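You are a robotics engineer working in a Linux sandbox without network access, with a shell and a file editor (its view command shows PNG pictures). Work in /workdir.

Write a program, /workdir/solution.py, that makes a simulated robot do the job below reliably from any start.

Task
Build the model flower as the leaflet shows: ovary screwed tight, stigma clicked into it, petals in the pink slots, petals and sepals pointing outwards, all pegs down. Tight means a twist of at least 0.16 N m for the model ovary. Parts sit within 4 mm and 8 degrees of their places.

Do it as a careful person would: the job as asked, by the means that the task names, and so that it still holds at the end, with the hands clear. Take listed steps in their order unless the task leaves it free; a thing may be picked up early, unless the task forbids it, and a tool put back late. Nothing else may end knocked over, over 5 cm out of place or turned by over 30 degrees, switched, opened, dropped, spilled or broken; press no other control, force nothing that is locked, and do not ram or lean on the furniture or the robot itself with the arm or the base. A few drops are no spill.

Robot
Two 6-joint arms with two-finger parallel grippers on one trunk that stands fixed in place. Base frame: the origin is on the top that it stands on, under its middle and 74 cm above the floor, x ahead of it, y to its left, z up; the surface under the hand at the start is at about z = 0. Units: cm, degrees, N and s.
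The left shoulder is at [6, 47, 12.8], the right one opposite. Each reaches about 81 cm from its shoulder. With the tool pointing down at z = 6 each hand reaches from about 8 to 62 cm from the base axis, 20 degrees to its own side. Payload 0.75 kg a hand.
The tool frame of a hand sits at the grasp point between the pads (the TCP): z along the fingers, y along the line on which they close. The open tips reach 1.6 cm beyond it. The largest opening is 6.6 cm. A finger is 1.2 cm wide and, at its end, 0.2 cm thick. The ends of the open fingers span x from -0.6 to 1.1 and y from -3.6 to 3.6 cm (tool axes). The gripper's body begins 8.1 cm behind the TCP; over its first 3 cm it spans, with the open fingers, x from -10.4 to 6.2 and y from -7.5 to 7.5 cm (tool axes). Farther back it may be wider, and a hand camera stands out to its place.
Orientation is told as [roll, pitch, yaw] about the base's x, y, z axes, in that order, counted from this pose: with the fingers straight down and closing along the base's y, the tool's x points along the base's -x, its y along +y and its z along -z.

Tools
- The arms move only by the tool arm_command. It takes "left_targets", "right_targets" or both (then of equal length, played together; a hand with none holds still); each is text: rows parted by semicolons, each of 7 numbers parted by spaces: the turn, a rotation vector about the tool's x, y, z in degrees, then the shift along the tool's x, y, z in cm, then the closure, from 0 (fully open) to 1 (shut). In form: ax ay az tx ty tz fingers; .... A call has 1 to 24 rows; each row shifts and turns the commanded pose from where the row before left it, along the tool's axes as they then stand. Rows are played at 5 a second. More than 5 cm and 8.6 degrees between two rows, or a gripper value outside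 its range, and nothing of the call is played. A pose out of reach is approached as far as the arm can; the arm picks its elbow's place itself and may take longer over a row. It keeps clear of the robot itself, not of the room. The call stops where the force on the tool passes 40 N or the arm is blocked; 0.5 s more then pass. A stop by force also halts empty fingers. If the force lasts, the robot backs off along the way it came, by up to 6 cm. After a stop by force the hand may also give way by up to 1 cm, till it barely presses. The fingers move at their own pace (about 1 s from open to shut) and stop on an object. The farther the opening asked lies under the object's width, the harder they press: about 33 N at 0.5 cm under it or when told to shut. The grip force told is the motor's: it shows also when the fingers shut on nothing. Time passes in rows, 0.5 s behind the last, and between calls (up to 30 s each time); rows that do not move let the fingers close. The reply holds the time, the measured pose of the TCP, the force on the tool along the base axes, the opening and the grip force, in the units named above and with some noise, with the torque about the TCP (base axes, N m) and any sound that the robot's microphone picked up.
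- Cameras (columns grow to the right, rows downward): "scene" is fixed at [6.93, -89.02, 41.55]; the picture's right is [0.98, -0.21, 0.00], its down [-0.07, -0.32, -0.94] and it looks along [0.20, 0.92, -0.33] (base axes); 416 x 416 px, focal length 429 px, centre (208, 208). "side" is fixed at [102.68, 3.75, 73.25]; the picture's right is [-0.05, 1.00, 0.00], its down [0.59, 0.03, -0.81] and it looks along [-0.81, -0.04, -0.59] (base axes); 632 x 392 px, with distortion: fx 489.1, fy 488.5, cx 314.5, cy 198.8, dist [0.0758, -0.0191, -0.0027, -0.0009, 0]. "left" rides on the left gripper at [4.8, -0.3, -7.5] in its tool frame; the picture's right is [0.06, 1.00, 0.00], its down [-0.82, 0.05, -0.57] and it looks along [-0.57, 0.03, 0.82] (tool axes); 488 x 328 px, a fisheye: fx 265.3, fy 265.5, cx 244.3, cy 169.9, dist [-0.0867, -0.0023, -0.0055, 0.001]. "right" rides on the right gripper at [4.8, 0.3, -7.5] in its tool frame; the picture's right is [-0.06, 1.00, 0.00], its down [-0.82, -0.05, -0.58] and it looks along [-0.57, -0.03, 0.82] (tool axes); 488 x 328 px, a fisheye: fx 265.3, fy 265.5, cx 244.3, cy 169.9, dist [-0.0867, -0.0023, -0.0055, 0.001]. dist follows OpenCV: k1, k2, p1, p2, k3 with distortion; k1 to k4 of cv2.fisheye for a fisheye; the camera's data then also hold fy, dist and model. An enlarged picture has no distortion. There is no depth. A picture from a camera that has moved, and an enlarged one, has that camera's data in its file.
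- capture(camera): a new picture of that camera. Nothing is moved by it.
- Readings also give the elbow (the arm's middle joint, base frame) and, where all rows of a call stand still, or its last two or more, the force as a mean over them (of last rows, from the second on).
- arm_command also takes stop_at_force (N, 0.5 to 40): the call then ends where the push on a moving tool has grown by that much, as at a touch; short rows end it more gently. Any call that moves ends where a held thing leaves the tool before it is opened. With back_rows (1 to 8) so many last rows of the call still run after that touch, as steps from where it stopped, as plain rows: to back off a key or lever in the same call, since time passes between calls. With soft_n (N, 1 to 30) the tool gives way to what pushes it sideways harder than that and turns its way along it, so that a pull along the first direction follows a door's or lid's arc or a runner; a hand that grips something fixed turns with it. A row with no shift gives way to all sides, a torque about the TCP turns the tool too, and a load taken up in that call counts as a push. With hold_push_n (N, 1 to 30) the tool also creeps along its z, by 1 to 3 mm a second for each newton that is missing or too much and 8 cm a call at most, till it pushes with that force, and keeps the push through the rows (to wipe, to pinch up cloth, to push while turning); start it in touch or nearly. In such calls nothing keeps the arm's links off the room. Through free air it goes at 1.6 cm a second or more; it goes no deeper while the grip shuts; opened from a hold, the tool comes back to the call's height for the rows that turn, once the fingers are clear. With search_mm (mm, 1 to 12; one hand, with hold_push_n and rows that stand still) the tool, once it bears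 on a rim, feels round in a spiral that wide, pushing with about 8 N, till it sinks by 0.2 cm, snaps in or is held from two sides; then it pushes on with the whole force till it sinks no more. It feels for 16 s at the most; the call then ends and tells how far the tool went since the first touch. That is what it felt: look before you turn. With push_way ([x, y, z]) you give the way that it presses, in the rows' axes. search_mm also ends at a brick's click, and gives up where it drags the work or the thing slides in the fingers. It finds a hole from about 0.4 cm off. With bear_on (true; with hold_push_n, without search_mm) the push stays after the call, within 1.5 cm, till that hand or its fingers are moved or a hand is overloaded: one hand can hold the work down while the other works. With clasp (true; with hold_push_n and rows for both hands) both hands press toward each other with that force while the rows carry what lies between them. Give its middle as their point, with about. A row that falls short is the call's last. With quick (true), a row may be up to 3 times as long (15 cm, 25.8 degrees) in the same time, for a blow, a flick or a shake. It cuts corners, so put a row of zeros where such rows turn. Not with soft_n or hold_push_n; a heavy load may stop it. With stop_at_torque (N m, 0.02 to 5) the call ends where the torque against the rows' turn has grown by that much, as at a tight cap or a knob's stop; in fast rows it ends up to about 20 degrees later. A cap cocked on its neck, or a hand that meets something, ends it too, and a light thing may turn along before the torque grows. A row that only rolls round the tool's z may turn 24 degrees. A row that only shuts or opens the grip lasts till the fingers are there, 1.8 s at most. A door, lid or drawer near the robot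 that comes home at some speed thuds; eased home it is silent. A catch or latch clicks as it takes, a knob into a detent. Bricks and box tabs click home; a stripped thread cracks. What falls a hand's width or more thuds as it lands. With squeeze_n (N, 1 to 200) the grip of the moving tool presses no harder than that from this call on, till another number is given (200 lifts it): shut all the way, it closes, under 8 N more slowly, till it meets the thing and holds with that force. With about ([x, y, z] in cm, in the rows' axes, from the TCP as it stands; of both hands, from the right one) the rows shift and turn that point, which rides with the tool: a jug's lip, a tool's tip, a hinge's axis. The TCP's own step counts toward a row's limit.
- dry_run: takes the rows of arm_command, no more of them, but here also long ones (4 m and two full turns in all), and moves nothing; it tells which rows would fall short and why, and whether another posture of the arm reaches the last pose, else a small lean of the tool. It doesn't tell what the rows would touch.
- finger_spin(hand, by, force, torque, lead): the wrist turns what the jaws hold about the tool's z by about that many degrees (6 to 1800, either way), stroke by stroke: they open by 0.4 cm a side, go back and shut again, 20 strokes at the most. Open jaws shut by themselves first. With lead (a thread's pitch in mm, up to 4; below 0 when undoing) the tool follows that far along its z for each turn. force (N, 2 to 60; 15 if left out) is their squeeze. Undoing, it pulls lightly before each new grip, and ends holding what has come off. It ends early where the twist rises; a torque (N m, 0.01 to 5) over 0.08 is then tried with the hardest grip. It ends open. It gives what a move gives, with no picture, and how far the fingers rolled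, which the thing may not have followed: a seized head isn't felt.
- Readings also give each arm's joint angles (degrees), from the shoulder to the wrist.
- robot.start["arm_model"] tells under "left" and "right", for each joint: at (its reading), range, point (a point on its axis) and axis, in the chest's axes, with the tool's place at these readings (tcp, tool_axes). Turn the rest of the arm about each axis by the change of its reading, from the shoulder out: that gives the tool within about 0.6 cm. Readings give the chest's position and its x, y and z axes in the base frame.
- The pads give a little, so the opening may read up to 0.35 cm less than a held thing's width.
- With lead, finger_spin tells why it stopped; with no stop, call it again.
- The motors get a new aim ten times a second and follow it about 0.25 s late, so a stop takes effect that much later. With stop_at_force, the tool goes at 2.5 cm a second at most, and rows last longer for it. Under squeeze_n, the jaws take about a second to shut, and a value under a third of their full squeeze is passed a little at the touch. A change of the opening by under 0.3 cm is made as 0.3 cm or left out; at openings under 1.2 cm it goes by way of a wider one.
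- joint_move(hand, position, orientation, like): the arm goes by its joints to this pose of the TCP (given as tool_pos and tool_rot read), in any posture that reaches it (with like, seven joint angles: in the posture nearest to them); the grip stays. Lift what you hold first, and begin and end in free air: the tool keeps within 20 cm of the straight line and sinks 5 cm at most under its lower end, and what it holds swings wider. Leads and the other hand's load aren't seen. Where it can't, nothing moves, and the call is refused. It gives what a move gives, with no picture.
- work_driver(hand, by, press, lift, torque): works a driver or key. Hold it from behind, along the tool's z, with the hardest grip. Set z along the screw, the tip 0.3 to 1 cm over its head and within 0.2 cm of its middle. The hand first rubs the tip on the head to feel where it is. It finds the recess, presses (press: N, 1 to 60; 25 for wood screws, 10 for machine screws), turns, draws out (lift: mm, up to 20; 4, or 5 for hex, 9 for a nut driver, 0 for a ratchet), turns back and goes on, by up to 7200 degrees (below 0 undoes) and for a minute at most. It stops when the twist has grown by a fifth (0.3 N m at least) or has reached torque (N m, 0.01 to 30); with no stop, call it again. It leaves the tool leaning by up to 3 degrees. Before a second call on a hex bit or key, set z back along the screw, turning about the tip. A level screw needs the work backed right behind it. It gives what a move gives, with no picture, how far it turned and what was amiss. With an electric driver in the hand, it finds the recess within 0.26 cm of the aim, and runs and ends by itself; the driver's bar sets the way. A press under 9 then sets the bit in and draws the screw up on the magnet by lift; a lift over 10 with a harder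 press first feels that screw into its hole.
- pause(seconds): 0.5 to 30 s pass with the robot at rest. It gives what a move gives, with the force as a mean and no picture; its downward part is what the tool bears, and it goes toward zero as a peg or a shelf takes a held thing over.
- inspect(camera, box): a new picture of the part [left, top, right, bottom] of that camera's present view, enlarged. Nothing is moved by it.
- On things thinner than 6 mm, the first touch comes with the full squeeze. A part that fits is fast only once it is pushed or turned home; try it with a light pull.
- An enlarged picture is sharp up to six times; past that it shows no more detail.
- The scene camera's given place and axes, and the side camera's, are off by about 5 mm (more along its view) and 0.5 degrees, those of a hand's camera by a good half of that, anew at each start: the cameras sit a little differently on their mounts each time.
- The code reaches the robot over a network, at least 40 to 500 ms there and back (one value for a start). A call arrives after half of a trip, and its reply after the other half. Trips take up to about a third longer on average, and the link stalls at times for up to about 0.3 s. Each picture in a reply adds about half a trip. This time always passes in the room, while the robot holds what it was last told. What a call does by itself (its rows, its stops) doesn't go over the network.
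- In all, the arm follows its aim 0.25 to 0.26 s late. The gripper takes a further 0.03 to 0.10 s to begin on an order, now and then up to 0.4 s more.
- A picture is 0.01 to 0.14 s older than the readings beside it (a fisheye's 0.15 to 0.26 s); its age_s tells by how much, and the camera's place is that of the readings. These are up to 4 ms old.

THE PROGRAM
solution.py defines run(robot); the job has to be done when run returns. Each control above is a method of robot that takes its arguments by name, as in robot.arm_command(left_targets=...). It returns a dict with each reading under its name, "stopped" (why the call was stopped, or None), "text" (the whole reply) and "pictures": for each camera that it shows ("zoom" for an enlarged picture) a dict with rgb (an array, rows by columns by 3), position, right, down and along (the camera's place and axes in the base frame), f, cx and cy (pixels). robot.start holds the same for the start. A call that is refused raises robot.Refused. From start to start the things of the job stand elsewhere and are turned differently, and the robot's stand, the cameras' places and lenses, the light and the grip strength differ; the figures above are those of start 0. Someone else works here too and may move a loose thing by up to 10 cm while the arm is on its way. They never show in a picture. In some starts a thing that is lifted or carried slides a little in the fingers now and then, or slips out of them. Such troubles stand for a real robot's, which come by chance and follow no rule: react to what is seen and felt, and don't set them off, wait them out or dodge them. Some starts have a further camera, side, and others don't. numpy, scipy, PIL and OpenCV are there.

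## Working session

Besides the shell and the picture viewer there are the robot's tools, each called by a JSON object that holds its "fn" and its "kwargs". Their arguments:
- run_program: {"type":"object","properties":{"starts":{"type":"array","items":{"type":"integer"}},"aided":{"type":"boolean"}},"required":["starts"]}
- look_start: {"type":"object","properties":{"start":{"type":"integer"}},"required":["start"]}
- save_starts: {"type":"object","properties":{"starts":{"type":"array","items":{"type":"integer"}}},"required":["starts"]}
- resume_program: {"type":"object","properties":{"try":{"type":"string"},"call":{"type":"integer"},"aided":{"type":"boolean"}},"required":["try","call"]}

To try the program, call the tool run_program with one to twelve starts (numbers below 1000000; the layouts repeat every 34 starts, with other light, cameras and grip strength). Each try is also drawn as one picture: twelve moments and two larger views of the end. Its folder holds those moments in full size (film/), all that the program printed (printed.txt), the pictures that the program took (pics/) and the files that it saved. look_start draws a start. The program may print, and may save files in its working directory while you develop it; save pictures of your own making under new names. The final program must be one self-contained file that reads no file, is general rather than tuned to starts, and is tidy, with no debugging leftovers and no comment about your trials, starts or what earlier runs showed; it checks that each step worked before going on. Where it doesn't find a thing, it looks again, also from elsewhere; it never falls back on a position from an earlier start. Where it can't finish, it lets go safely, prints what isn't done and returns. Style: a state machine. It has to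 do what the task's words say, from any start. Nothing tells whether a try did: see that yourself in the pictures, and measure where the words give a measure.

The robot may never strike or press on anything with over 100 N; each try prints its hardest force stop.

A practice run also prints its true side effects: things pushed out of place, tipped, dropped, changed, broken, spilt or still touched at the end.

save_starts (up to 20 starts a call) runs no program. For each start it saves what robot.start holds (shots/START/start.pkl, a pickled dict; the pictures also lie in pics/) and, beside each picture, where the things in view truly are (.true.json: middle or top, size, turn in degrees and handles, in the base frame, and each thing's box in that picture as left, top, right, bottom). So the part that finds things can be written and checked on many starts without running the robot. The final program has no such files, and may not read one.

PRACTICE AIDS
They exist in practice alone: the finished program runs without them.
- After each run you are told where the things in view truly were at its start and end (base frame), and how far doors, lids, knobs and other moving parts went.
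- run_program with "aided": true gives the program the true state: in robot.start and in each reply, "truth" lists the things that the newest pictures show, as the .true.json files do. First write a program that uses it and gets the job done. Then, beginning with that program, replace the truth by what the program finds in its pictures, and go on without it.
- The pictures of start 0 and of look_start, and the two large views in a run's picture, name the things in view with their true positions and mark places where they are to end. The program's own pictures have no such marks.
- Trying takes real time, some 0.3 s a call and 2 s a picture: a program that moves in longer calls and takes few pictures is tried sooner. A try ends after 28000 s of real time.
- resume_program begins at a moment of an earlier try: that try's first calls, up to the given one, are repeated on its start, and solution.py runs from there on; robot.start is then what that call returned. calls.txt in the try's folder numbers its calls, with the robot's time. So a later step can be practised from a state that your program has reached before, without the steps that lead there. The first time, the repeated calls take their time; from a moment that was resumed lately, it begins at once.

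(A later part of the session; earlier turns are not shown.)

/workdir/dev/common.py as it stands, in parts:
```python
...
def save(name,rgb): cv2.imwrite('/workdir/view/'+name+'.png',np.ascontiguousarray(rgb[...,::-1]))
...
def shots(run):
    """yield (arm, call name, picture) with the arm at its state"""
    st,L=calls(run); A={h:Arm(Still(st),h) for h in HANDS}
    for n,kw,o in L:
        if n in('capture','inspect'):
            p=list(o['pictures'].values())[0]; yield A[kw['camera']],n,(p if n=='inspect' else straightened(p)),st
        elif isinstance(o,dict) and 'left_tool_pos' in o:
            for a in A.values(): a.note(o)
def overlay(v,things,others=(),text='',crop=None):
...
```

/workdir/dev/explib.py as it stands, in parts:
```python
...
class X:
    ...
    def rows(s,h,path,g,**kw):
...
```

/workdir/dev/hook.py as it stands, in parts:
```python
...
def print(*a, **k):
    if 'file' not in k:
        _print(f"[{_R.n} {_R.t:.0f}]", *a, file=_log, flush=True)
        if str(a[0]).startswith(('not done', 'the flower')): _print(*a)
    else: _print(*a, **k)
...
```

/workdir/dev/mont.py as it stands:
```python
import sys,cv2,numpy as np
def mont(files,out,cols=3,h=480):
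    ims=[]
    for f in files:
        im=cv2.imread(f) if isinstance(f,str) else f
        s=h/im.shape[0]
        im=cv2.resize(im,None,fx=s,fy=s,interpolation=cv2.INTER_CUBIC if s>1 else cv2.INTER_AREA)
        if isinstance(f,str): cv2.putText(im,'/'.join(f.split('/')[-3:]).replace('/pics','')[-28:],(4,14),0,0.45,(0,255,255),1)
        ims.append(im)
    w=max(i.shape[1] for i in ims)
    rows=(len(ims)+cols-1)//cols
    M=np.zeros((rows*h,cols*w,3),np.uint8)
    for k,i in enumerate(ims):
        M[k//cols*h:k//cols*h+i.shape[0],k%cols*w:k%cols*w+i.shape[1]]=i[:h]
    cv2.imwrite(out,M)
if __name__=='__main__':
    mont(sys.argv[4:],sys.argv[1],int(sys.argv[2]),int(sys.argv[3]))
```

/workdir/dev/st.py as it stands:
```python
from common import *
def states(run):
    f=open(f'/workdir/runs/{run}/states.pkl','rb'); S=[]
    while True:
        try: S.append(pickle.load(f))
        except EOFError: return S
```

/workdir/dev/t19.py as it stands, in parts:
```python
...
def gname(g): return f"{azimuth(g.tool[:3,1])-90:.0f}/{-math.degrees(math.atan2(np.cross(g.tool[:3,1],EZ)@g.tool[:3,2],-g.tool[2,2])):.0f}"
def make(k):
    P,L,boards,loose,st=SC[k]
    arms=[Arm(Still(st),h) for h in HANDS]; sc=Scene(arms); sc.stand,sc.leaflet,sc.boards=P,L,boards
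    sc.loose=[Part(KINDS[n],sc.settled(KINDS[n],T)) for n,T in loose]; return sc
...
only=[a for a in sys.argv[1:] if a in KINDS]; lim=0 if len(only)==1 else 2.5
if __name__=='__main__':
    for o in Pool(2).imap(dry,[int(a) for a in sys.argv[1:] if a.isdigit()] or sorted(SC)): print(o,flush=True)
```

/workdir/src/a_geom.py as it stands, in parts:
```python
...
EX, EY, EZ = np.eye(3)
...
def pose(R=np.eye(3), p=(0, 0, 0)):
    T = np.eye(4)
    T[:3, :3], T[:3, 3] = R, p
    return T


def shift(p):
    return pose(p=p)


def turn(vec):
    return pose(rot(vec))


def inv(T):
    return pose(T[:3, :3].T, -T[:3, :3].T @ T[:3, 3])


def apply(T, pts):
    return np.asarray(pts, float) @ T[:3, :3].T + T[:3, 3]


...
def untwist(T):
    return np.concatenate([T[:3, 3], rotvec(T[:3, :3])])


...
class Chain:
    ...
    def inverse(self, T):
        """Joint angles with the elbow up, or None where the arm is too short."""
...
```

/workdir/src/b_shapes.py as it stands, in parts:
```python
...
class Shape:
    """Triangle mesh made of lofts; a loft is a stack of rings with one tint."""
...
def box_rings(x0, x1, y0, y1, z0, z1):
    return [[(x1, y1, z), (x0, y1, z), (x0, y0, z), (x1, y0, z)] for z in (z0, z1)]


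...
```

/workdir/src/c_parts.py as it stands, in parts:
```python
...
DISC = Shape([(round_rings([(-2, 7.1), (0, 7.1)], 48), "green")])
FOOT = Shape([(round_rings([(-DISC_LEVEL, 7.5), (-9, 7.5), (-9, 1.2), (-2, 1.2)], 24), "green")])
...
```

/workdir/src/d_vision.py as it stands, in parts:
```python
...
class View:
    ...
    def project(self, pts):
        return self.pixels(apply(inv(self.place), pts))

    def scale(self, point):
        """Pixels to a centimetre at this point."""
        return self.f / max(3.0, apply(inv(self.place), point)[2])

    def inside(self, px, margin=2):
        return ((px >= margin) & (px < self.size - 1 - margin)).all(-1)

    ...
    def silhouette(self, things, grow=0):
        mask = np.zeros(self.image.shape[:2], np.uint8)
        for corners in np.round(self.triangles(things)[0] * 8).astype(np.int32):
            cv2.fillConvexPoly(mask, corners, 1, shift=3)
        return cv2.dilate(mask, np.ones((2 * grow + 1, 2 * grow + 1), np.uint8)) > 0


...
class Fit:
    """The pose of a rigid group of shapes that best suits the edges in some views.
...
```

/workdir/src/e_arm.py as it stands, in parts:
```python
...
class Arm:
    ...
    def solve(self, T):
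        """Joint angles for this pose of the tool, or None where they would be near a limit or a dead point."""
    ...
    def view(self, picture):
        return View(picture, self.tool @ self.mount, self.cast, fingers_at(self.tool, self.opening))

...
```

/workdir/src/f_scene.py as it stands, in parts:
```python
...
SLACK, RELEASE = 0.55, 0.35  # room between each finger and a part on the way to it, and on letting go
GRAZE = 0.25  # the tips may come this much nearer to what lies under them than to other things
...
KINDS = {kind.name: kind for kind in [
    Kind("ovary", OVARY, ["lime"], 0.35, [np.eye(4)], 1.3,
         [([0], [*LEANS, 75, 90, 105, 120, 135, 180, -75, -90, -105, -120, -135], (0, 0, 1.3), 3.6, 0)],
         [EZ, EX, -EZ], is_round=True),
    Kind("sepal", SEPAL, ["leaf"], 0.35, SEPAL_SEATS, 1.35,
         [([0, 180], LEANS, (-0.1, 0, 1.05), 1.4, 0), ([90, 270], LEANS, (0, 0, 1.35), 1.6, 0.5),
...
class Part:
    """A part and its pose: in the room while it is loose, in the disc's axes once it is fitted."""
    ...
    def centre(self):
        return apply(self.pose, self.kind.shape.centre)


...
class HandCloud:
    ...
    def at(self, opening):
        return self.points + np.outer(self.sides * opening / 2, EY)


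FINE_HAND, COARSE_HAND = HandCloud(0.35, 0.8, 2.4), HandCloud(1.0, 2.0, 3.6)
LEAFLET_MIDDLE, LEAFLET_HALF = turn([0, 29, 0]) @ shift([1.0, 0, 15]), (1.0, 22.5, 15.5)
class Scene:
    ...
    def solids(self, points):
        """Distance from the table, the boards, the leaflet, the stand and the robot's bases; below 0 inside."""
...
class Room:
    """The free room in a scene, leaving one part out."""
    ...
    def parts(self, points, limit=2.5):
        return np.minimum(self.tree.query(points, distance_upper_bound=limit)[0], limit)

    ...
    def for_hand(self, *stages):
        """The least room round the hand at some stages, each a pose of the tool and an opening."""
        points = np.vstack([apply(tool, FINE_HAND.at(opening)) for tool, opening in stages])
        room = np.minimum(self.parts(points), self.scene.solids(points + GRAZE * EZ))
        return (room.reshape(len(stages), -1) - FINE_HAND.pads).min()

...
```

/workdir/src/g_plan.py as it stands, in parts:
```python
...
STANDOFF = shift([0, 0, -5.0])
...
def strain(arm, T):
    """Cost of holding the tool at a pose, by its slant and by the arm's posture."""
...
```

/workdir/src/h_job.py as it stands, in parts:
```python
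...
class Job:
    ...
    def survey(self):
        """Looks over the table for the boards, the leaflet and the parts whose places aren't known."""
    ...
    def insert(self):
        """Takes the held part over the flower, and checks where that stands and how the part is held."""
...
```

```bash
cd /workdir && cat dev/common.py | head -30; cat > dev/t23.py <<'EOF'
from t19 import *
k=int(sys.argv[1]); name=sys.argv[2]; near=np.array([float(v) for v in sys.argv[3:5]])
sc=make(k); K=KINDS[name]
part=min([p for p in sc.loose if p.kind is K],key=lambda p:np.linalg.norm(p.centre[:2]-near))
for KK in KINDS.values():
    if KK is K: break
    for p,seat in zip([p for p in sc.loose if p.kind is KK],KK.seats): sc.loose.remove(p); sc.fitted.append(Part(KK,seat))
print('stand',sc.stand[:3,3],'leaflet',untwist(sc.leaflet),'boards',[untwist(b)[[0,1,5]] for b in sc.boards])
print('part',part.centre,'z',part.pose[:3,2],'x',part.pose[:3,0],'near',[(p.kind.name,p.centre.round(0)) for p in sc.loose if p is not part and np.linalg.norm(p.centre-part.centre)<9])
room=Room(sc,part); rows=[]
for arm in sc.arms:
  for g in K.grasps:
    for spin in (K.spins if abs(part.pose[2,2])>.9 else K.spins[::12]):
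        T=part.pose@spin@g.tool
        if T[2,2]>-.3: continue
        q=arm.chain.inverse(T)
        if q is None: continue
        st=[(T,g.width+2*SLACK),(shift(1.5*EZ)@T,g.width),(T@STANDOFF,g.wide)]
        pts=apply(T,FINE_HAND.at(st[0][1])); r=np.minimum(room.parts(pts),sc.solids(pts+GRAZE*EZ))-FINE_HAND.pads
        rows.append((room.for_hand(*st),arm.hand[0],gname(g),round(strain(arm,T),1),q.round(0),arm.solve(T@STANDOFF) is not None,arm.solve(shift(3*EZ)@T) is not None,round(r.min(),2),pts[r.argmin()].round(1),FINE_HAND.points[r.argmin()].round(1)))
for r in sorted(rows,key=lambda r:-r[0])[:7]: print(round(r[0],2),*r[1:])
EOF
cd dev; cd ..; export OMP_NUM_THREADS=1; for a in "1 ovary 46 19" "13 ovary 36 11" "15 ovary 50 19" "31 ovary 34 6" ; do echo "== $a"; python3 dev/t23.py $a; done
```

```text
import sys,os,pickle,glob,json,time
sys.path.insert(0,'/workdir/dev')
from mont import mont
for _f in sorted(glob.glob('/workdir/src/*.py')): exec(compile(open(_f).read(),_f,'exec'))
np.set_printoptions(precision=3,suppress=True,linewidth=170)
DOWN=np.diag([-1.,1,-1])
def campose(p): 
    U,_,V=np.linalg.svd(np.column_stack([p['right'],p['down'],p['along']])); return pose(U@V,p['position'])
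def toolcam(st,h):
    m=st['arm_model'][h]; U,_,V=np.linalg.svd(np.array(m['tool_axes']).T)
    return inv(pose(U@V,np.array(m['tcp'])+st['chest position']))@campose(st['pictures'][h])
def save(name,rgb): cv2.imwrite('/workdir/view/'+name+'.png',np.ascontiguousarray(rgb[...,::-1]))
def calls(run):
    f=open(f'/workdir/runs/{run}/calls.pkl','rb'); st=pickle.load(f); L=[]
    while True:
        try: L.append(pickle.load(f))
        except EOFError: return st,L
class Still:
    def __init__(s,st): s.start=st
def shots(run):
    """yield (arm, call name, picture) with the arm at its state"""
    st,L=calls(run); A={h:Arm(Still(st),h) for h in HANDS}
    for n,kw,o in L:
        if n in('capture','inspect'):
            p=list(o['pictures'].values())[0]; yield A[kw['camera']],n,(p if n=='inspect' else straightened(p)),st
        elif isinstance(o,dict) and 'left_tool_pos' in o:
            for a in A.values(): a.note(o)
def overlay(v,things,others=(),text='',crop=None):
    im=np.clip(v.image,0,255).astype(np.uint8)[...,::-1].copy(); hid=v.triangles([*others,*v.blockers]); P=[]
    for S,T in things:
== 1 ovary 46 19
stand [34.607  0.604 11.2  ] leaflet [ 51. -12.   0.   0.   0.  -6.] boards [array([33.004, 28.991, -1.643]), array([ 33.114, -31.798,  -0.34 ])]
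part [46.306 18.61   1.774] z [-0.06   0.926 -0.373] x [-0.024  0.372  0.928] near []
0.08 l 0/105 0.0 [ 34.  32.  82.   6.  62. -55.] True True 0.08 [44.  18.1  1.6] [ 0.8 -0.   1.6]
0.08 l 0/-105 0.0 [ 33.  31.  83.   6.  62. 124.] True True 0.08 [43.9 18.1  1.6] [-0.2  0.1  1.6]
0.07 l 0/120 0.0 [ 39.  39.  69.  -6.  77. -46.] True True 0.07 [43.9 17.2  1.6] [-0.2 -0.1  1.6]
0.07 l 0/-120 0.0 [ 38.  38.  71.  -6.  77. 134.] True True 0.07 [44.  17.2  1.6] [0.8 0.  1.6]
-0.02 l 0/90 0.2 [ 29.  28.  92.  24.  51. -71.] True True -0.02 [44.  18.   1.5] [ 0.8 -0.   1.6]
-0.02 l 0/-90 0.2 [ 28.  27.  93.  24.  51. 107.] True True -0.02 [43.9 18.   1.5] [-0.2  0.1  1.6]
-0.02 l 0/135 0.2 [ 43.  49.  54. -16.  94. -42.] True True -0.02 [43.9 17.4  1.5] [-0.2 -0.1  1.6]
== 13 ovary 36 11
stand [27.95   2.023 11.2  ] leaflet [46.5  9.   0.   0.   0.  -2. ] boards [array([29.943, 32.999,  0.226]), array([ 28.003, -26.473,   0.109])]
part [35.695 11.157  2.09 ] z [-0.81   0.451 -0.376] x [-0.328  0.183  0.927] near []
0.03 l 0/-135 0.3 [  47.   46.   58.    7.   98. -162.] True True 0.03 [33.7  6.6  9.1] [-2.5  2.6 -4.9]
-0.39 l 0/120 0.0 [49. 35. 75.  3. 77. 19.] True True -0.39 [34.6  3.2 11.5] [-0.5 -7.5 -8.1]
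-0.47 l 0/-120 0.2 [  49.   34.   77.    3.   76. -161.] True True -0.47 [32.2  7.4  9.6] [-2.7  2.6 -5.6]
-0.59 l 0/105 0.0 [51. 26. 91. -3. 56. 24.] True True -0.59 [30.9  8.2 10.2] [ 2.9 -2.6 -7. ]
-0.64 l 0/-105 0.1 [  51.   25.   93.   -3.   55. -156.] True True -0.64 [30.1  8.3 11.3] [-2.8  5.2 -8.1]
-1.53 l 0/75 1.1 [ 57.  16. 117. -52.  21.  73.] True True -1.53 [28.4  6.6 10.4] [-0.5 -7.5 -8.1]
-1.54 l 0/50 1000.0 [  62.   20.  130. -131.   40.  155.] False False -1.54 [26.8  7.5  9.5] [-2.8 -7.5 -8.1]
== 15 ovary 50 19
stand [27.9   -3.526 11.2  ] leaflet [50.  -4.5  0.   0.   0.   0. ] boards [array([33.361, 29.745,  1.238]), array([ 33.963, -31.785,  -3.041])]
part [50.641 19.684  2.793] z [ 0.141  0.98  -0.139] x [0.02  0.137 0.99 ] near []
-0.09 l 0/-75 0.2 [23. 35. 78. 25. 63. 94.] True True -0.09 [52.8 17.9  2.7] [ 0.8 -0.   1.6]
-0.1 l 0/40 1.2 [  13.   40.   86.   65.   69. -120.] True True -0.1 [52.9 17.9  3.1] [-0.2  0.1  1.6]
-0.12 l 0/-60 0.5 [18. 36. 83. 43. 62. 79.] True True -0.12 [52.8 17.9  2.9] [ 0.8 -0.   1.6]
-0.13 l 0/50 0.8 [  15.   37.   84.   55.   65. -111.] True True -0.13 [52.9 17.9  3. ] [-0.2  0.1  1.6]
-0.27 l 0/30 1000.0 [  11.   44.   86.   74.   74. -127.] True True -0.27 [50.4 28.8  0.4] [ 6.4 -1.5 -7. ]
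-0.35 l 0/-50 1000.0 [15. 38. 85. 55. 64. 68.] True True -0.35 [56.3 33.   0.3] [-11.5  -3.7  -8.1]
-0.45 l 0/75 0.2 [ 24.  35.  77.  25.  63. -85.] True True -0.45 [55.4 17.8  8.9] [-2.4  2.6 -4.2]
== 31 ovary 34 6
stand [31.967 -2.226 11.2  ] leaflet [51.  0.  0.  0.  0.  0.] boards [array([32.565, 25.371,  4.297]), array([ 32.856, -31.085,  -1.356])]
part [34.325  6.541  2.304] z [ 0.98  -0.197 -0.033] x [ 0.033 -0.007  0.999] near []
-1.23 l 0/120 0.3 [  66.   23.  101.  -34.   43. -103.] True True -1.23 [28.   0.2 10.7] [ 0.6  7.5 -8.1]
-1.23 r 0/120 0.4 [ 73.  58.  38. -28.  82. -93.] True True -1.23 [28.   0.2 10.7] [ 0.6  7.5 -8.1]
-1.24 l 0/90 0.0 [  55.   33.   79.    1.   69. -137.] True True -1.24 [34.2  3.4 10. ] [ 1.4  0.8 -6.5]
-1.26 l 0/-105 0.1 [ 60.  27.  90. -12.  55.  54.] True True -1.26 [30.7  2.2  9.9] [ 0.5 -2.6 -6.6]
-1.26 r 0/-105 1000.0 [ 67.  62.  24. -13.  90.  78.] False False -1.26 [30.7  2.2  9.9] [ 0.5 -2.6 -6.6]
-1.26 l 0/105 0.1 [  60.   27.   91.  -12.   54. -125.] True True -1.26 [32.4  1.9 10. ] [ 1.9  2.6 -6.3]
-1.26 r 0/105 1.2 [  68.   61.   27.  -13.   89. -101.] False False -1.26 [32.4  1.9 10. ] [ 1.9  2.6 -6.3]
```

```bash
cd /workdir; export OMP_NUM_THREADS=1; for a in "0 stigma 13 -33" "2 stigma 10 -34" "31 stigma 19 -38" "6 sepal 24 -17" "7 petal 30 16" ; do echo "== $a"; python3 dev/t23.py $a; done; ls shots | head -50; ls shots/1/pics
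```

```text
== 0 stigma 13 -33
stand [40.027 -4.981 11.2  ] leaflet [51.5  4.5  0.   0.   0.   2. ] boards [array([32.866, 26.929,  4.955]), array([ 33.236, -31.712,  -0.217])]
part [ 13.525 -33.028   0.82 ] z [ 0.59  -0.807  0.043] x [-0.025  0.034  0.999] near []
0.06 r 0/105 0.3 [ 74. -15. 153. -17.  54. -41.] True True 0.06 [ 11.9 -37.7   8.2] [ 2.9  2.6 -5.6]
-0.13 r 0/-105 0.4 [ 72. -16. 153. -17.  54. 138.] True True -0.13 [ 12.2 -38.2   6.9] [-2.4 -2.6 -4.2]
-0.48 r 0/90 0.8 [ 58. -23. 157.  -3.  47. -66.] True True -0.48 [ 13.  -39.2   7.8] [ 2.9  2.6 -5.6]
-0.56 r 0/-90 0.8 [ 55. -24. 157.  -3.  48. 111.] True True -0.56 [ 13.3 -39.6   7.8] [-2.7 -2.6 -5.6]
-0.74 r 0/75 1.3 [  37.  -25.  159.   17.   47. -101.] True True -0.74 [ 14.2 -40.8   8. ] [ 2.9  2.6 -6.6]
-0.74 r 0/-75 1.3 [ 34. -25. 159.  17.  47.  76.] True True -0.74 [ 14.4 -41.1   8.3] [-2.5 -2.6 -7. ]
-1.98 r 0/-60 1.5 [ 14. -17. 159.  32.  53.  45.] True True -1.98 [ 13.1 -45.2   7.7] [-2.8 -7.5 -8.1]
== 2 stigma 10 -34
stand [28.006  0.99  11.2  ] leaflet [51.  -7.5  0.   0.   0.   0. ] boards [array([32.91 , 28.332, -0.247]), array([ 33.255, -28.949,  -2.355])]
part [ 10.177 -34.481   0.837] z [ 0.95  -0.311  0.031] x [-0.03  0.01  1.  ] near []
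-0.66 r 0/40 1.0 [  18.    6.  148.   28.   71. -164.] True True -0.66 [ 13.3 -39.8   6.5] [-2.4  2.6 -4.2]
-1.17 r 0/-60 0.6 [ 28. -11. 154.  23.  60.  30.] True True -1.17 [ 12.2 -39.4   7.8] [ 2.7 -2.6 -5.3]
-1.44 r 0/50 0.6 [  23.   -3.  151.   26.   66. -157.] True True -1.44 [ 15.8 -44.2   8.1] [ 0.6  7.5 -8.1]
-1.56 r 0/-75 1.0 [ 42. -22. 158.  14.  52.  50.] True True -1.56 [ 10.9 -39.    6.5] [ 2.  -2.6 -4.2]
-1.6 r 0/-50 1000.0 [ 22.  -2. 150.  26.  65.  21.] True True -1.6 [ 28.  -36.4   0.9] [-11.5   3.7  -8.1]
-1.75 r 0/75 1.1 [  44.  -23.  158.   15.   53. -128.] True True -1.75 [  9.9 -38.7   6.8] [-2.4  2.6 -4.2]
-1.82 r 0/90 1.5 [ 65. -29. 160.  -2.  48. -95.] True True -1.82 [  9.  -38.4   7. ] [-1.8  2.6 -5. ]
== 31 stigma 19 -38
stand [31.967 -2.226 11.2  ] leaflet [51.  0.  0.  0.  0.  0.] boards [array([32.565, 25.371,  4.297]), array([ 32.856, -31.085,  -1.356])]
part [ 19.261 -38.185   0.824] z [-0.139 -0.99   0.039] x [0.005 0.039 0.999] near []
-0.09 r 0/105 0.2 [ 43. -13. 151. -13.  56. -30.] True True -0.09 [ 21.3 -39.7   1.5] [-0.7 -0.7  0.3]
-0.31 r 0/-105 0.3 [ 42. -15. 152. -13.  57. 148.] True True -0.31 [ 14.7 -41.    6.9] [-2.4 -2.6 -4.2]
-1.15 r 0/90 0.8 [ 30. -24. 157.  -2.  48. -50.] True True -1.15 [ 14.6 -42.3   7.8] [ 2.9  2.6 -5.6]
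-1.34 r 0/-90 1.0 [ 28. -25. 158.  -2.  48. 128.] True True -1.34 [ 14.5 -42.6   7.1] [-2.5 -2.6 -4.9]
-2.78 r 0/75 2.0 [ 10. -30. 162.  17.  45. -84.] True True -2.26 [ 10.8 -44.7  12.4] [  2.9   7.5 -11.2]
-2.97 r 0/-75 2.1 [  7. -30. 162.  17.  46.  93.] True True -2.56 [ 10.7 -45.3  12.3] [ -2.8  -7.5 -11.2]
-3.14 r 0/50 1000.0 [ -29.  -17.  165.   43.   57. -143.] True True -3.13 [ 10.4 -47.3  10.6] [  0.6   7.5 -11.2]
== 6 sepal 24 -17
stand [28.093 -2.634 11.2  ] leaflet [53. -6.  0.  0.  0.  0.] boards [array([33.143, 28.   , -4.164]), array([ 35.729, -30.624,   3.713])]
part [ 23.811 -16.843   1.471] z [0.28  0.957 0.069] x [ 0.936 -0.289  0.201] near []
0.32 r 90/-120 1000.0 [ 67.  -3. 148. -98.   6.  87.] False False 0.32 [ 20.2 -17.2   0.1] [0.8 0.  1.6]
-0.46 r -90/120 1000.0 [  67.   -3.  150. -110.    7.  -81.] False False -0.46 [ 13.5 -27.7   3. ] [-8.1 -3.7 -8.1]
-2.0 l 90/-60 0.3 [ 74.  46.  64.   7.  43. 140.] True True -1.83 [28.  -2.2  8.7] [ -9.3  -3.7 -11.3]
-2.0 r 90/-60 0.3 [ 71.  29.  95. -12.  83.   4.] True True -1.83 [28.  -2.2  8.7] [ -9.3  -3.7 -11.3]
-2.02 l -90/50 0.5 [ 72.  43.  72.  23.  31. -55.] True True -2.02 [25.5 -6.5 10. ] [  2.9   2.9 -11.2]
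-2.02 r -90/50 1000.0 [  70.   35.   88.  -11.   94. -176.] False False -2.02 [25.5 -6.5 10. ] [  2.9   2.9 -11.2]
-2.09 l -90/40 1.1 [ 70.  42.  80.  54.  24. -86.] True True -2.09 [27.2 -2.6  9.9] [  3.8   3.3 -14.4]
== 7 petal 30 16
stand [27.387 -2.842 11.2  ] leaflet [51.  -1.5  0.   0.   0.   0. ] boards [array([32.649, 26.303, 20.445]), array([ 33.094, -31.478,   0.727])]
part [30.461 16.314  2.794] z [0.046 0.025 0.999] x [ 0.937  0.346 -0.052] near [('petal', array([27., 24.,  3.]))]
0.87 l -180/-0 0.0 [  56.   14.  109.    4.   57. -106.] True True 0.87 [26.7 16.2  2.4] [ 0.8 -0.   1.6]
0.87 l 0/-0 0.0 [ 55.  14. 109.   4.  57.  73.] True True 0.87 [26.6 16.4  2.4] [-0.2  0.1  1.6]
0.84 l 0/-10 0.0 [ 61.  13. 111.  -8.  55.  86.] True True 0.84 [25.8 15.9  2.4] [0.8 0.  1.6]
0.8 l -180/-10 0.1 [  51.   16.  107.   14.   62. -116.] True True 0.8 [26.6 16.2  2.3] [ 0.8 -0.   1.6]
0.8 l 0/10 0.1 [ 50.  17. 106.  14.  62.  63.] True True 0.8 [26.6 16.3  2.3] [-0.2  0.1  1.6]
0.74 l -180/-20 0.2 [  46.   19.  104.   23.   67. -125.] True True 0.74 [26.5 16.2  2.3] [ 0.8 -0.   1.6]
0.69 l -180/-30 0.4 [  42.   23.  102.   30.   74. -131.] True True 0.69 [26.4 16.1  2.2] [ 0.8 -0.   1.6]
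0
1
10
11
12
13
14
15
16
17
18
19
2
20
21
22
23
24
25
26
27
28
29
3
30
31
32
33
4
5
6
7
8
9
000_left.json
000_left.png
000_left.true.json
000_right.json
000_right.png
000_right.true.json
000_scene.json
000_scene.png
000_scene.true.json
000_side.json
000_side.png
000_side.true.json
```

```bash
cd /workdir; ls runs | tr '\n' ' '; cat dev/t22.py | head -30; sed -n 30,60p dev/common.py
```

```text
002_start1 004_start0 005_start1 006_start10 006_start2 007_start2 008_start5 009_start5 009_start7 010_start5 010_start7 011_start2 011_start6 012_start0 012_start1 012_start10 012_start16 012_start19 012_start21 012_start24 012_start28 012_start3 012_start33 013_start10 013_start16 014_start10 015_start10 016_start10 017_start10 018_start10 019_start10 020_start10 021_start2 021_start9 022_start0 023_start0 024_start11 024_start12 024_start13 024_start14 024_start15 024_start17 024_start18 024_start4 024_start5 024_start6 024_start7 024_start8 025_start19 025_start20 025_start22 025_start23 025_start25 025_start26 025_start27 025_start29 025_start30 025_start31 025_start32 from st import *
import re
np.set_printoptions(precision=1)
TR={}
for l in open('dev/summ.txt'):
    if l.startswith('=='): k=int(l.split()[1]); TR[k]=[]
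    else:
        m=re.match(r'\s+(?:flower )?model (\w+) (\[.*?\]) \[.*?\] (\S+) (\S+)',l)
        if m: TR[k].append((m[1],np.array(eval(m[2])),int(m[4])))
SC={int(r.split('start')[1]):v for r,v in pickle.load(open('dev/scenes.pkl','rb')).items()}
for run in sorted(glob.glob('runs/02[1459]_*')):
    run=run[5:]; k=int(run.split('start')[1])%34; d=next(d for n,d in states(run) if n=='choose')
    st=pickle.load(open(f'runs/{run}/calls.pkl','rb')); st={k_:v for k_,v in st.items()}
    SC[k]=(d['scene'][0],d['scene'][1],d['scene'][2],[(t[0],t[1]) for t in d['scene'][3]],st)
for k in sorted(SC):
    P,Lf,B,loose,st=SC[k]; s=f'{k}: '
    for n,c,tilt in TR[k]:
        if n=='stand':
            e=np.linalg.norm(c[:2]-P[:2,3]); s+=f'stand off {e:.1f} '*int(e>1); continue
        c2=[(np.linalg.norm(apply(T,KINDS[n].shape.centre)-c),angle_between(T[:3,2],EZ)) for m,T in loose if m==n]
        e,t=min(c2,default=(99,0))
        if e>1.3 or abs(t-tilt)>14: s+=f'BAD {n}{c} t{tilt} e{e:.1f} t{t:.0f}; '
    for m,T in loose:
        if m in('ovary','stigma') and (m=='ovary' or T[2,2]<.9): s+=f'{m} {apply(T,KINDS[m].shape.centre)} ax{T[:3,2]} '
    s+=' NO '+str([m for m in('ovary','stigma') if m not in [x[0] for x in loose]]) if len([x for x in loose if x[0] in('ovary','stigma')])<2 else ''
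    print(s,'' if len(B)==2 else 'BOARDS','LEAF' if Lf is None else round(Lf[0,3]))
pickle.dump(SC,open('dev/scenes2.pkl','wb'))
    for S,T in things:
        o=Outline(v,S,T,hid,240,True)
        if len(o.spots)<3: continue
        d,c=find_edges(v,o.spots,o.normals,o.tints,2,o.outer); P.append(o.spots)
        for s,cc,dd,ou in zip(o.spots,c,d,o.outer):
            cv2.circle(im,tuple(np.round(s*4).astype(int).tolist()),3,((255,255,255) if cc>.08 else (0,0,255)) if ou else (255,200,0),-1,cv2.LINE_AA,2)
    if crop and P:
        P=np.vstack(P); m=(P.min(0)+P.max(0))/2; r=int((P.max(0)-P.min(0)).max()/2*crop+8); im=cv2.getRectSubPix(im,(2*r,2*r),tuple(m.tolist())); im=cv2.resize(im,(320,320),interpolation=cv2.INTER_CUBIC)
    cv2.putText(im,text,(4,16),0,.5,(0,255,255)); return im
def survey(run):
    """calibrated wide views of a 012 run: dict hand->views, stand, start"""
    P,C=pickle.load(open('/workdir/dev/cal.pkl','rb'))[run]; V={h:[] for h in HANDS}
    for k,(a,n,p,st) in enumerate(shots(run)):
        a.offsets,a.mount=C[a.hand]
        if n=='capture' and k: V[a.hand].append(a.view(p))
    return V,P,st
```

```bash
cd /workdir; cat > dev/t24.py <<'EOF'
from st import *
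# crop survey views around a point: t24.py out layout x y z r ...
def views_of(k):
    run=[r[5:] for r in sorted(glob.glob(f'runs/0[12]*_start{k}')) if r[5:8] in('012','021','024','025')][-1]
    if run.startswith('012'):
        V,P,st=survey(run); return V['left']+V['right']
    d=next(d for n,d in states(run) if n=='choose'); V=[]
    for a,n,p,st in shots(run):
        a.offsets,a.mount=d['arms'][a.hand]['offsets'],d['arms'][a.hand]['mount']
        if n=='capture': V.append(a.view(p))
        if len(V)>=11: break
    return V[1:]
def crops(k,c,r=9,n=3):
    out=[]
    V=[v for v in views_of(k) if v.inside(v.project(c),50) and not v.silhouette(v.blockers,3)[tuple(v.project(c).astype(int)[::-1])]]
    for v in sorted(V,key=lambda v:-v.scale(c))[:n]:
        R=int(r*v.scale(c)); im=cv2.getRectSubPix(np.clip(v.image,0,255).astype(np.uint8),(2*R,2*R),tuple(v.project(c).tolist()))
        im=cv2.resize(im,(300,300),interpolation=cv2.INTER_CUBIC); cv2.putText(im,str(k),(4,16),0,.5,(255,255,0)); out.append(im)
    return np.hstack(out+[np.zeros((300,300,3),np.uint8)]*(n-len(out)))
if __name__=='__main__':
    A=np.array(sys.argv[2:],float).reshape(-1,3)
    save(sys.argv[1],np.vstack([crops(int(k),np.array([x,y,2.]),n=4) for k,x,y in A]))
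EOF
python3 dev/t24.py a 1 46 19  13 36 11 15 50.6 19.7 31 34 6.5
```

```text
(no output)
```

View /workdir/view/a.png

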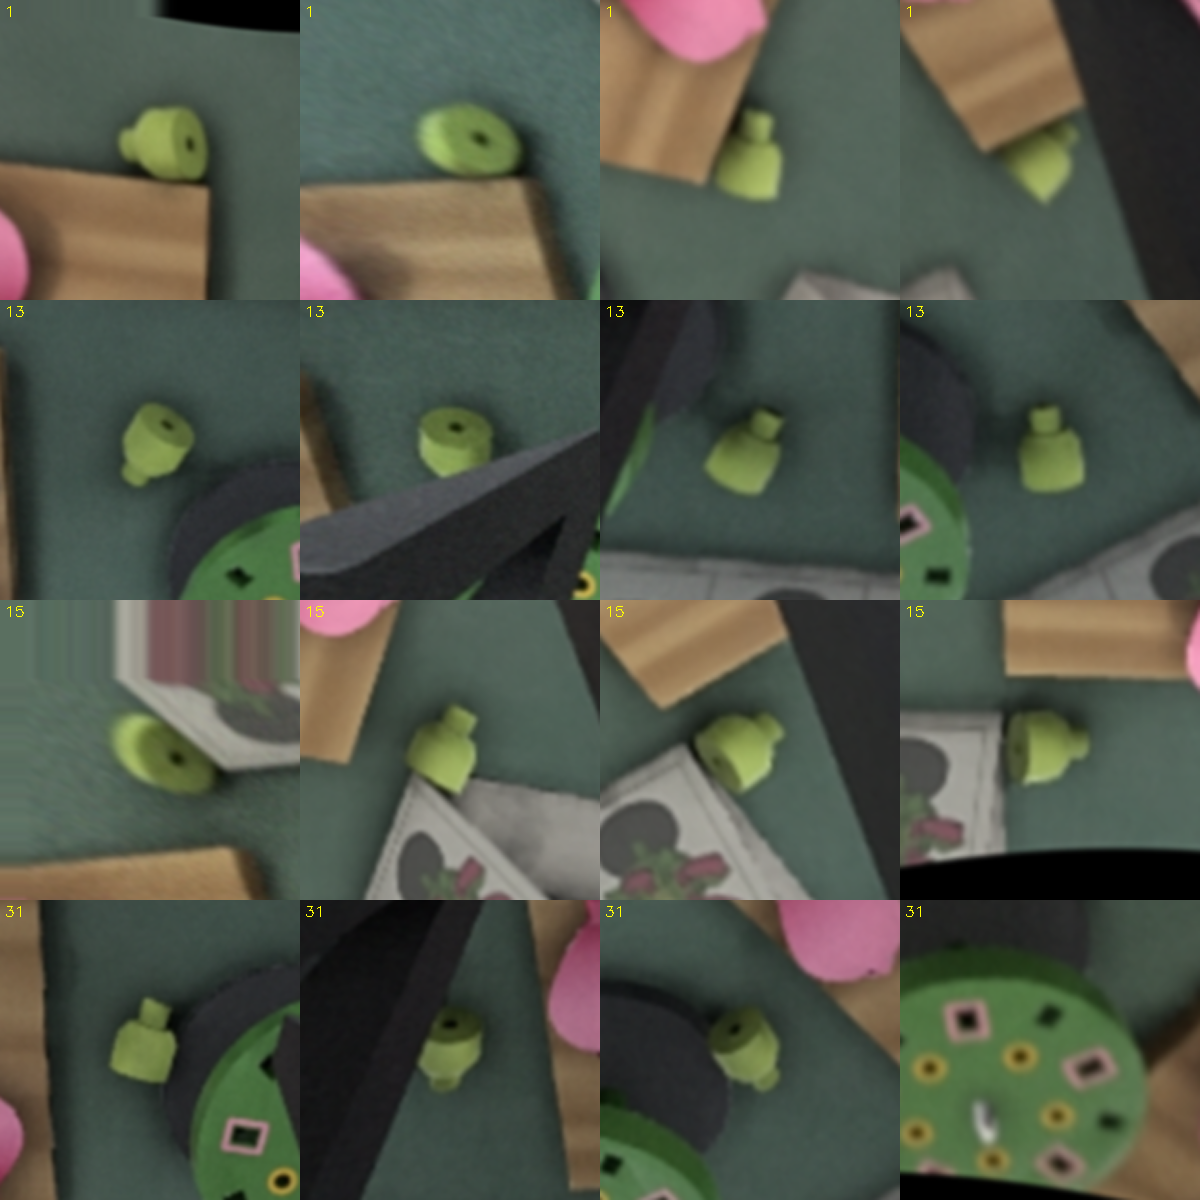

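```bash
cd /workdir; python3 - <<'EOF'
import json,glob,pickle,sys
sys.path.insert(0,'dev')
from common import *
SC=pickle.load(open('dev/scenes2.pkl','rb'))
for k in sorted(SC):
    for f in glob.glob(f'shots/{k}/pics/*.true.json'):
        t=json.load(open(f)); t=t if isinstance(t,list) else t.get('things',t)
        l=[x for x in t if 'leaflet' in x['name']]
        if l:
            if k==0: print(l[0])
            x=l[0]; c=np.array(x.get('middle',x.get('top'))); m=(SC[k][1]@LEAFLET_MIDDLE)
            print(k,np.round(apply(inv(m),c),1),end='; '); break
EOF
```

```text
(no output)
```

```bash
cd /workdir; python3 - <<'EOF'
import json,glob
names=set()
for f in glob.glob('shots/*/pics/*.true.json'):
    t=json.load(open(f))
    t=t if isinstance(t,list) else list(t.values())[0] if not 'things' in t else t['things']
    for x in t: names.add(x['name'] if isinstance(x,dict) else str(x))
print(names)
EOF
```

```text
{'model sepal', 'flower model stand', 'model stamen', 'model petal'}
```

```bash
cd /workdir; cat > dev/t25.py <<'EOF'
from t24 import *
SC=pickle.load(open('dev/scenes2.pkl','rb')); out=[]
for k in map(int,sys.argv[1:]):
    L=SC[k][1]; V=views_of(k); M=L@LEAFLET_MIDDLE
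    for v in (V[2],V[7],V[4]):
        im=np.clip(v.image,0,255).astype(np.uint8).copy()
        c=[apply(M,[-1,y*22.5,z*15.5]) for y,z in((-1,-1),(1,-1),(1,1),(-1,1))]
        for a,b in zip(c,c[1:]+c[:1]):
            P=np.linspace(a,b,60); P=P[apply(inv(v.place),P)[:,2]>3]
            for p in v.project(P): cv2.circle(im,tuple(np.clip(p,-9,2000).astype(int).tolist()),1,(255,0,0),-1)
        out.append(cv2.resize(im,(600,373)))
save('a',np.vstack([np.hstack(out[i:i+3]) for i in range(0,len(out),3)]))
EOF
python3 dev/t25.py 15 8 9
```

```text
(no output)
```

View /workdir/view/a.png

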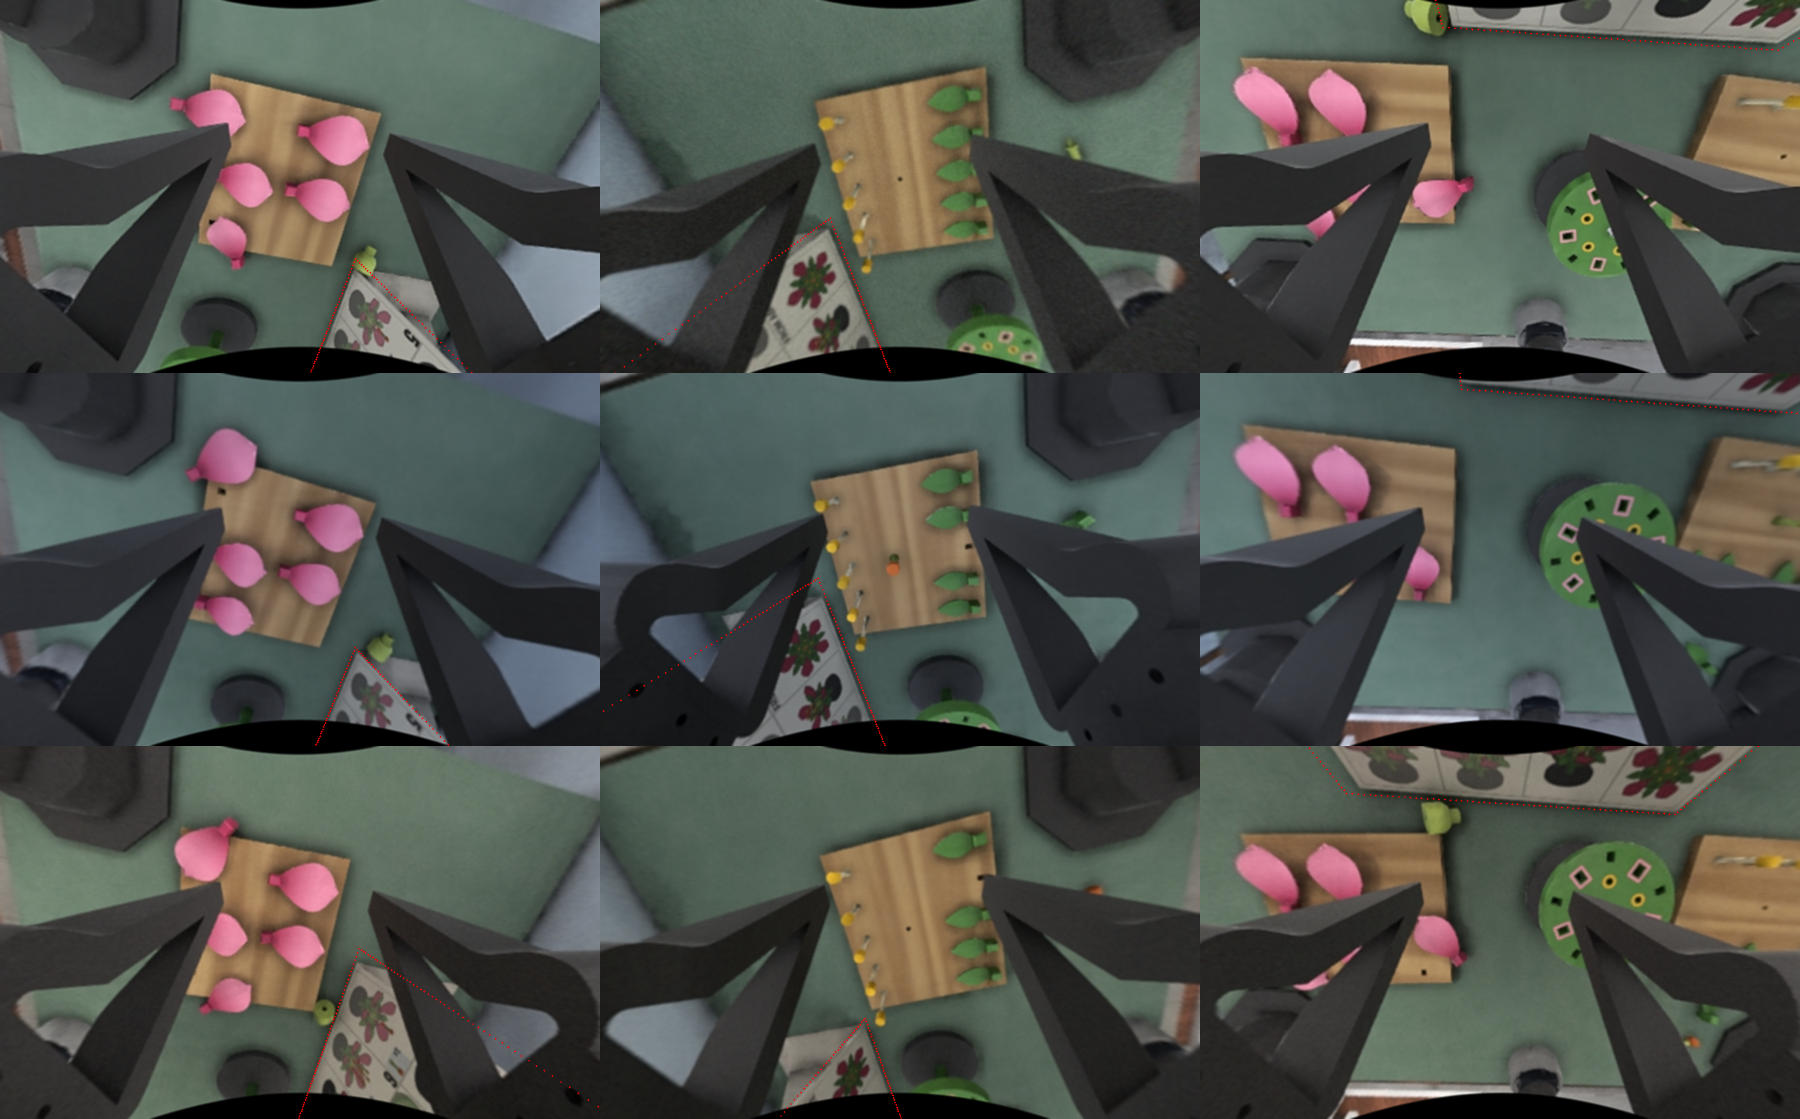

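```bash
cd /workdir; cat > dev/t26.py <<'EOF'
from t24 import *
SC=pickle.load(open('dev/scenes2.pkl','rb')); out=[]
def leaf(w,h=29.7,tilt=29): 
    return Shape([(apply(turn([0,tilt,0]),np.array([box_rings(0,0.3,-w,w,z,z)[0] for z in np.linspace(0,h,7)])),'paper')])
def leaf2(w,h=29.7,tilt=29):
    return Shape([([apply(turn([0,tilt,0]),[(0,y,0),(0.3,y,0),(0.3,y,h),(0,y,h)]) for y in np.linspace(-w,w,8)],'paper')])
for k in map(int,sys.argv[1:]):
    P,L,B,loose,st=SC[k]; V=views_of(k); others=[(DISC,P),(FOOT,P)]
    for w in (20.6,21,21.4):
        f=Fit([leaf2(w)],L,V,2.5,(1,2,0.2,0.3,3,3),others,play=0.25)
        print(k,w,round(f.quality,2),round(f.seen,2),untwist(inv(L)@f.pose))
        if w==21: ff=f
    for v in (V[2],V[7],V[4]): out.append(cv2.resize(overlay(v,[(leaf2(21),ff.pose)],others),(600,373)))
cv2.imwrite('view/a.png',np.vstack([np.hstack(out[i:i+3]) for i in range(0,min(9,len(out)),3)]))
EOF
python3 dev/t26.py 15 8 9 13 1 28
```

```text
15 20.6 0.8 0.16 [ 0.369  0.072 -0.005  0.072  1.683  0.879]
15 21 0.78 0.15 [0.21  0.076 0.169 0.045 1.151 0.847]
15 21.4 0.72 0.15 [ 0.253 -0.088  0.103  0.171  0.809  0.876]
8 20.6 0.84 0.13 [ 0.232  1.341  0.094 -0.094  2.054 -0.735]
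8 21 0.81 0.13 [ 0.136  1.266  0.162 -0.058  1.577 -0.721]
8 21.4 0.77 0.13 [ 0.132  1.054  0.156  0.092  1.516 -0.656]
9 20.6 0.74 0.14 [ 0.302 -1.182  0.052 -0.328  0.317 -0.581]
9 21 0.7 0.14 [ 0.192 -1.124  0.21  -0.268 -0.516 -0.563]
9 21.4 0.62 0.14 [ 0.247 -0.979 -0.003 -0.403 -0.297 -0.575]
13 20.6 0.76 0.16 [-0.052 -1.045  0.036  0.045  1.882 -0.732]
13 21 0.72 0.16 [-0.157 -1.166  0.297  0.055 -0.064 -0.733]
13 21.4 0.69 0.17 [-0.14  -1.016  0.079 -0.131  0.361 -0.808]
1 20.6 0.7 0.14 [ 0.359 -0.276  0.074  0.106  0.883  0.495]
1 21 0.68 0.14 [ 0.26  -0.023  0.172  0.164 -0.037  0.501]
1 21.4 0.65 0.13 [ 0.211  0.186  0.226  0.198 -1.884  0.528]
28 20.6 0.73 0.13 [ 0.312 -0.639  0.083 -0.166  2.535 -0.131]
28 21 0.74 0.13 [ 0.261 -0.611  0.142 -0.092 -0.159 -0.079]
28 21.4 0.71 0.13 [ 0.295 -0.444  0.088 -0.181 -0.67  -0.118]
```

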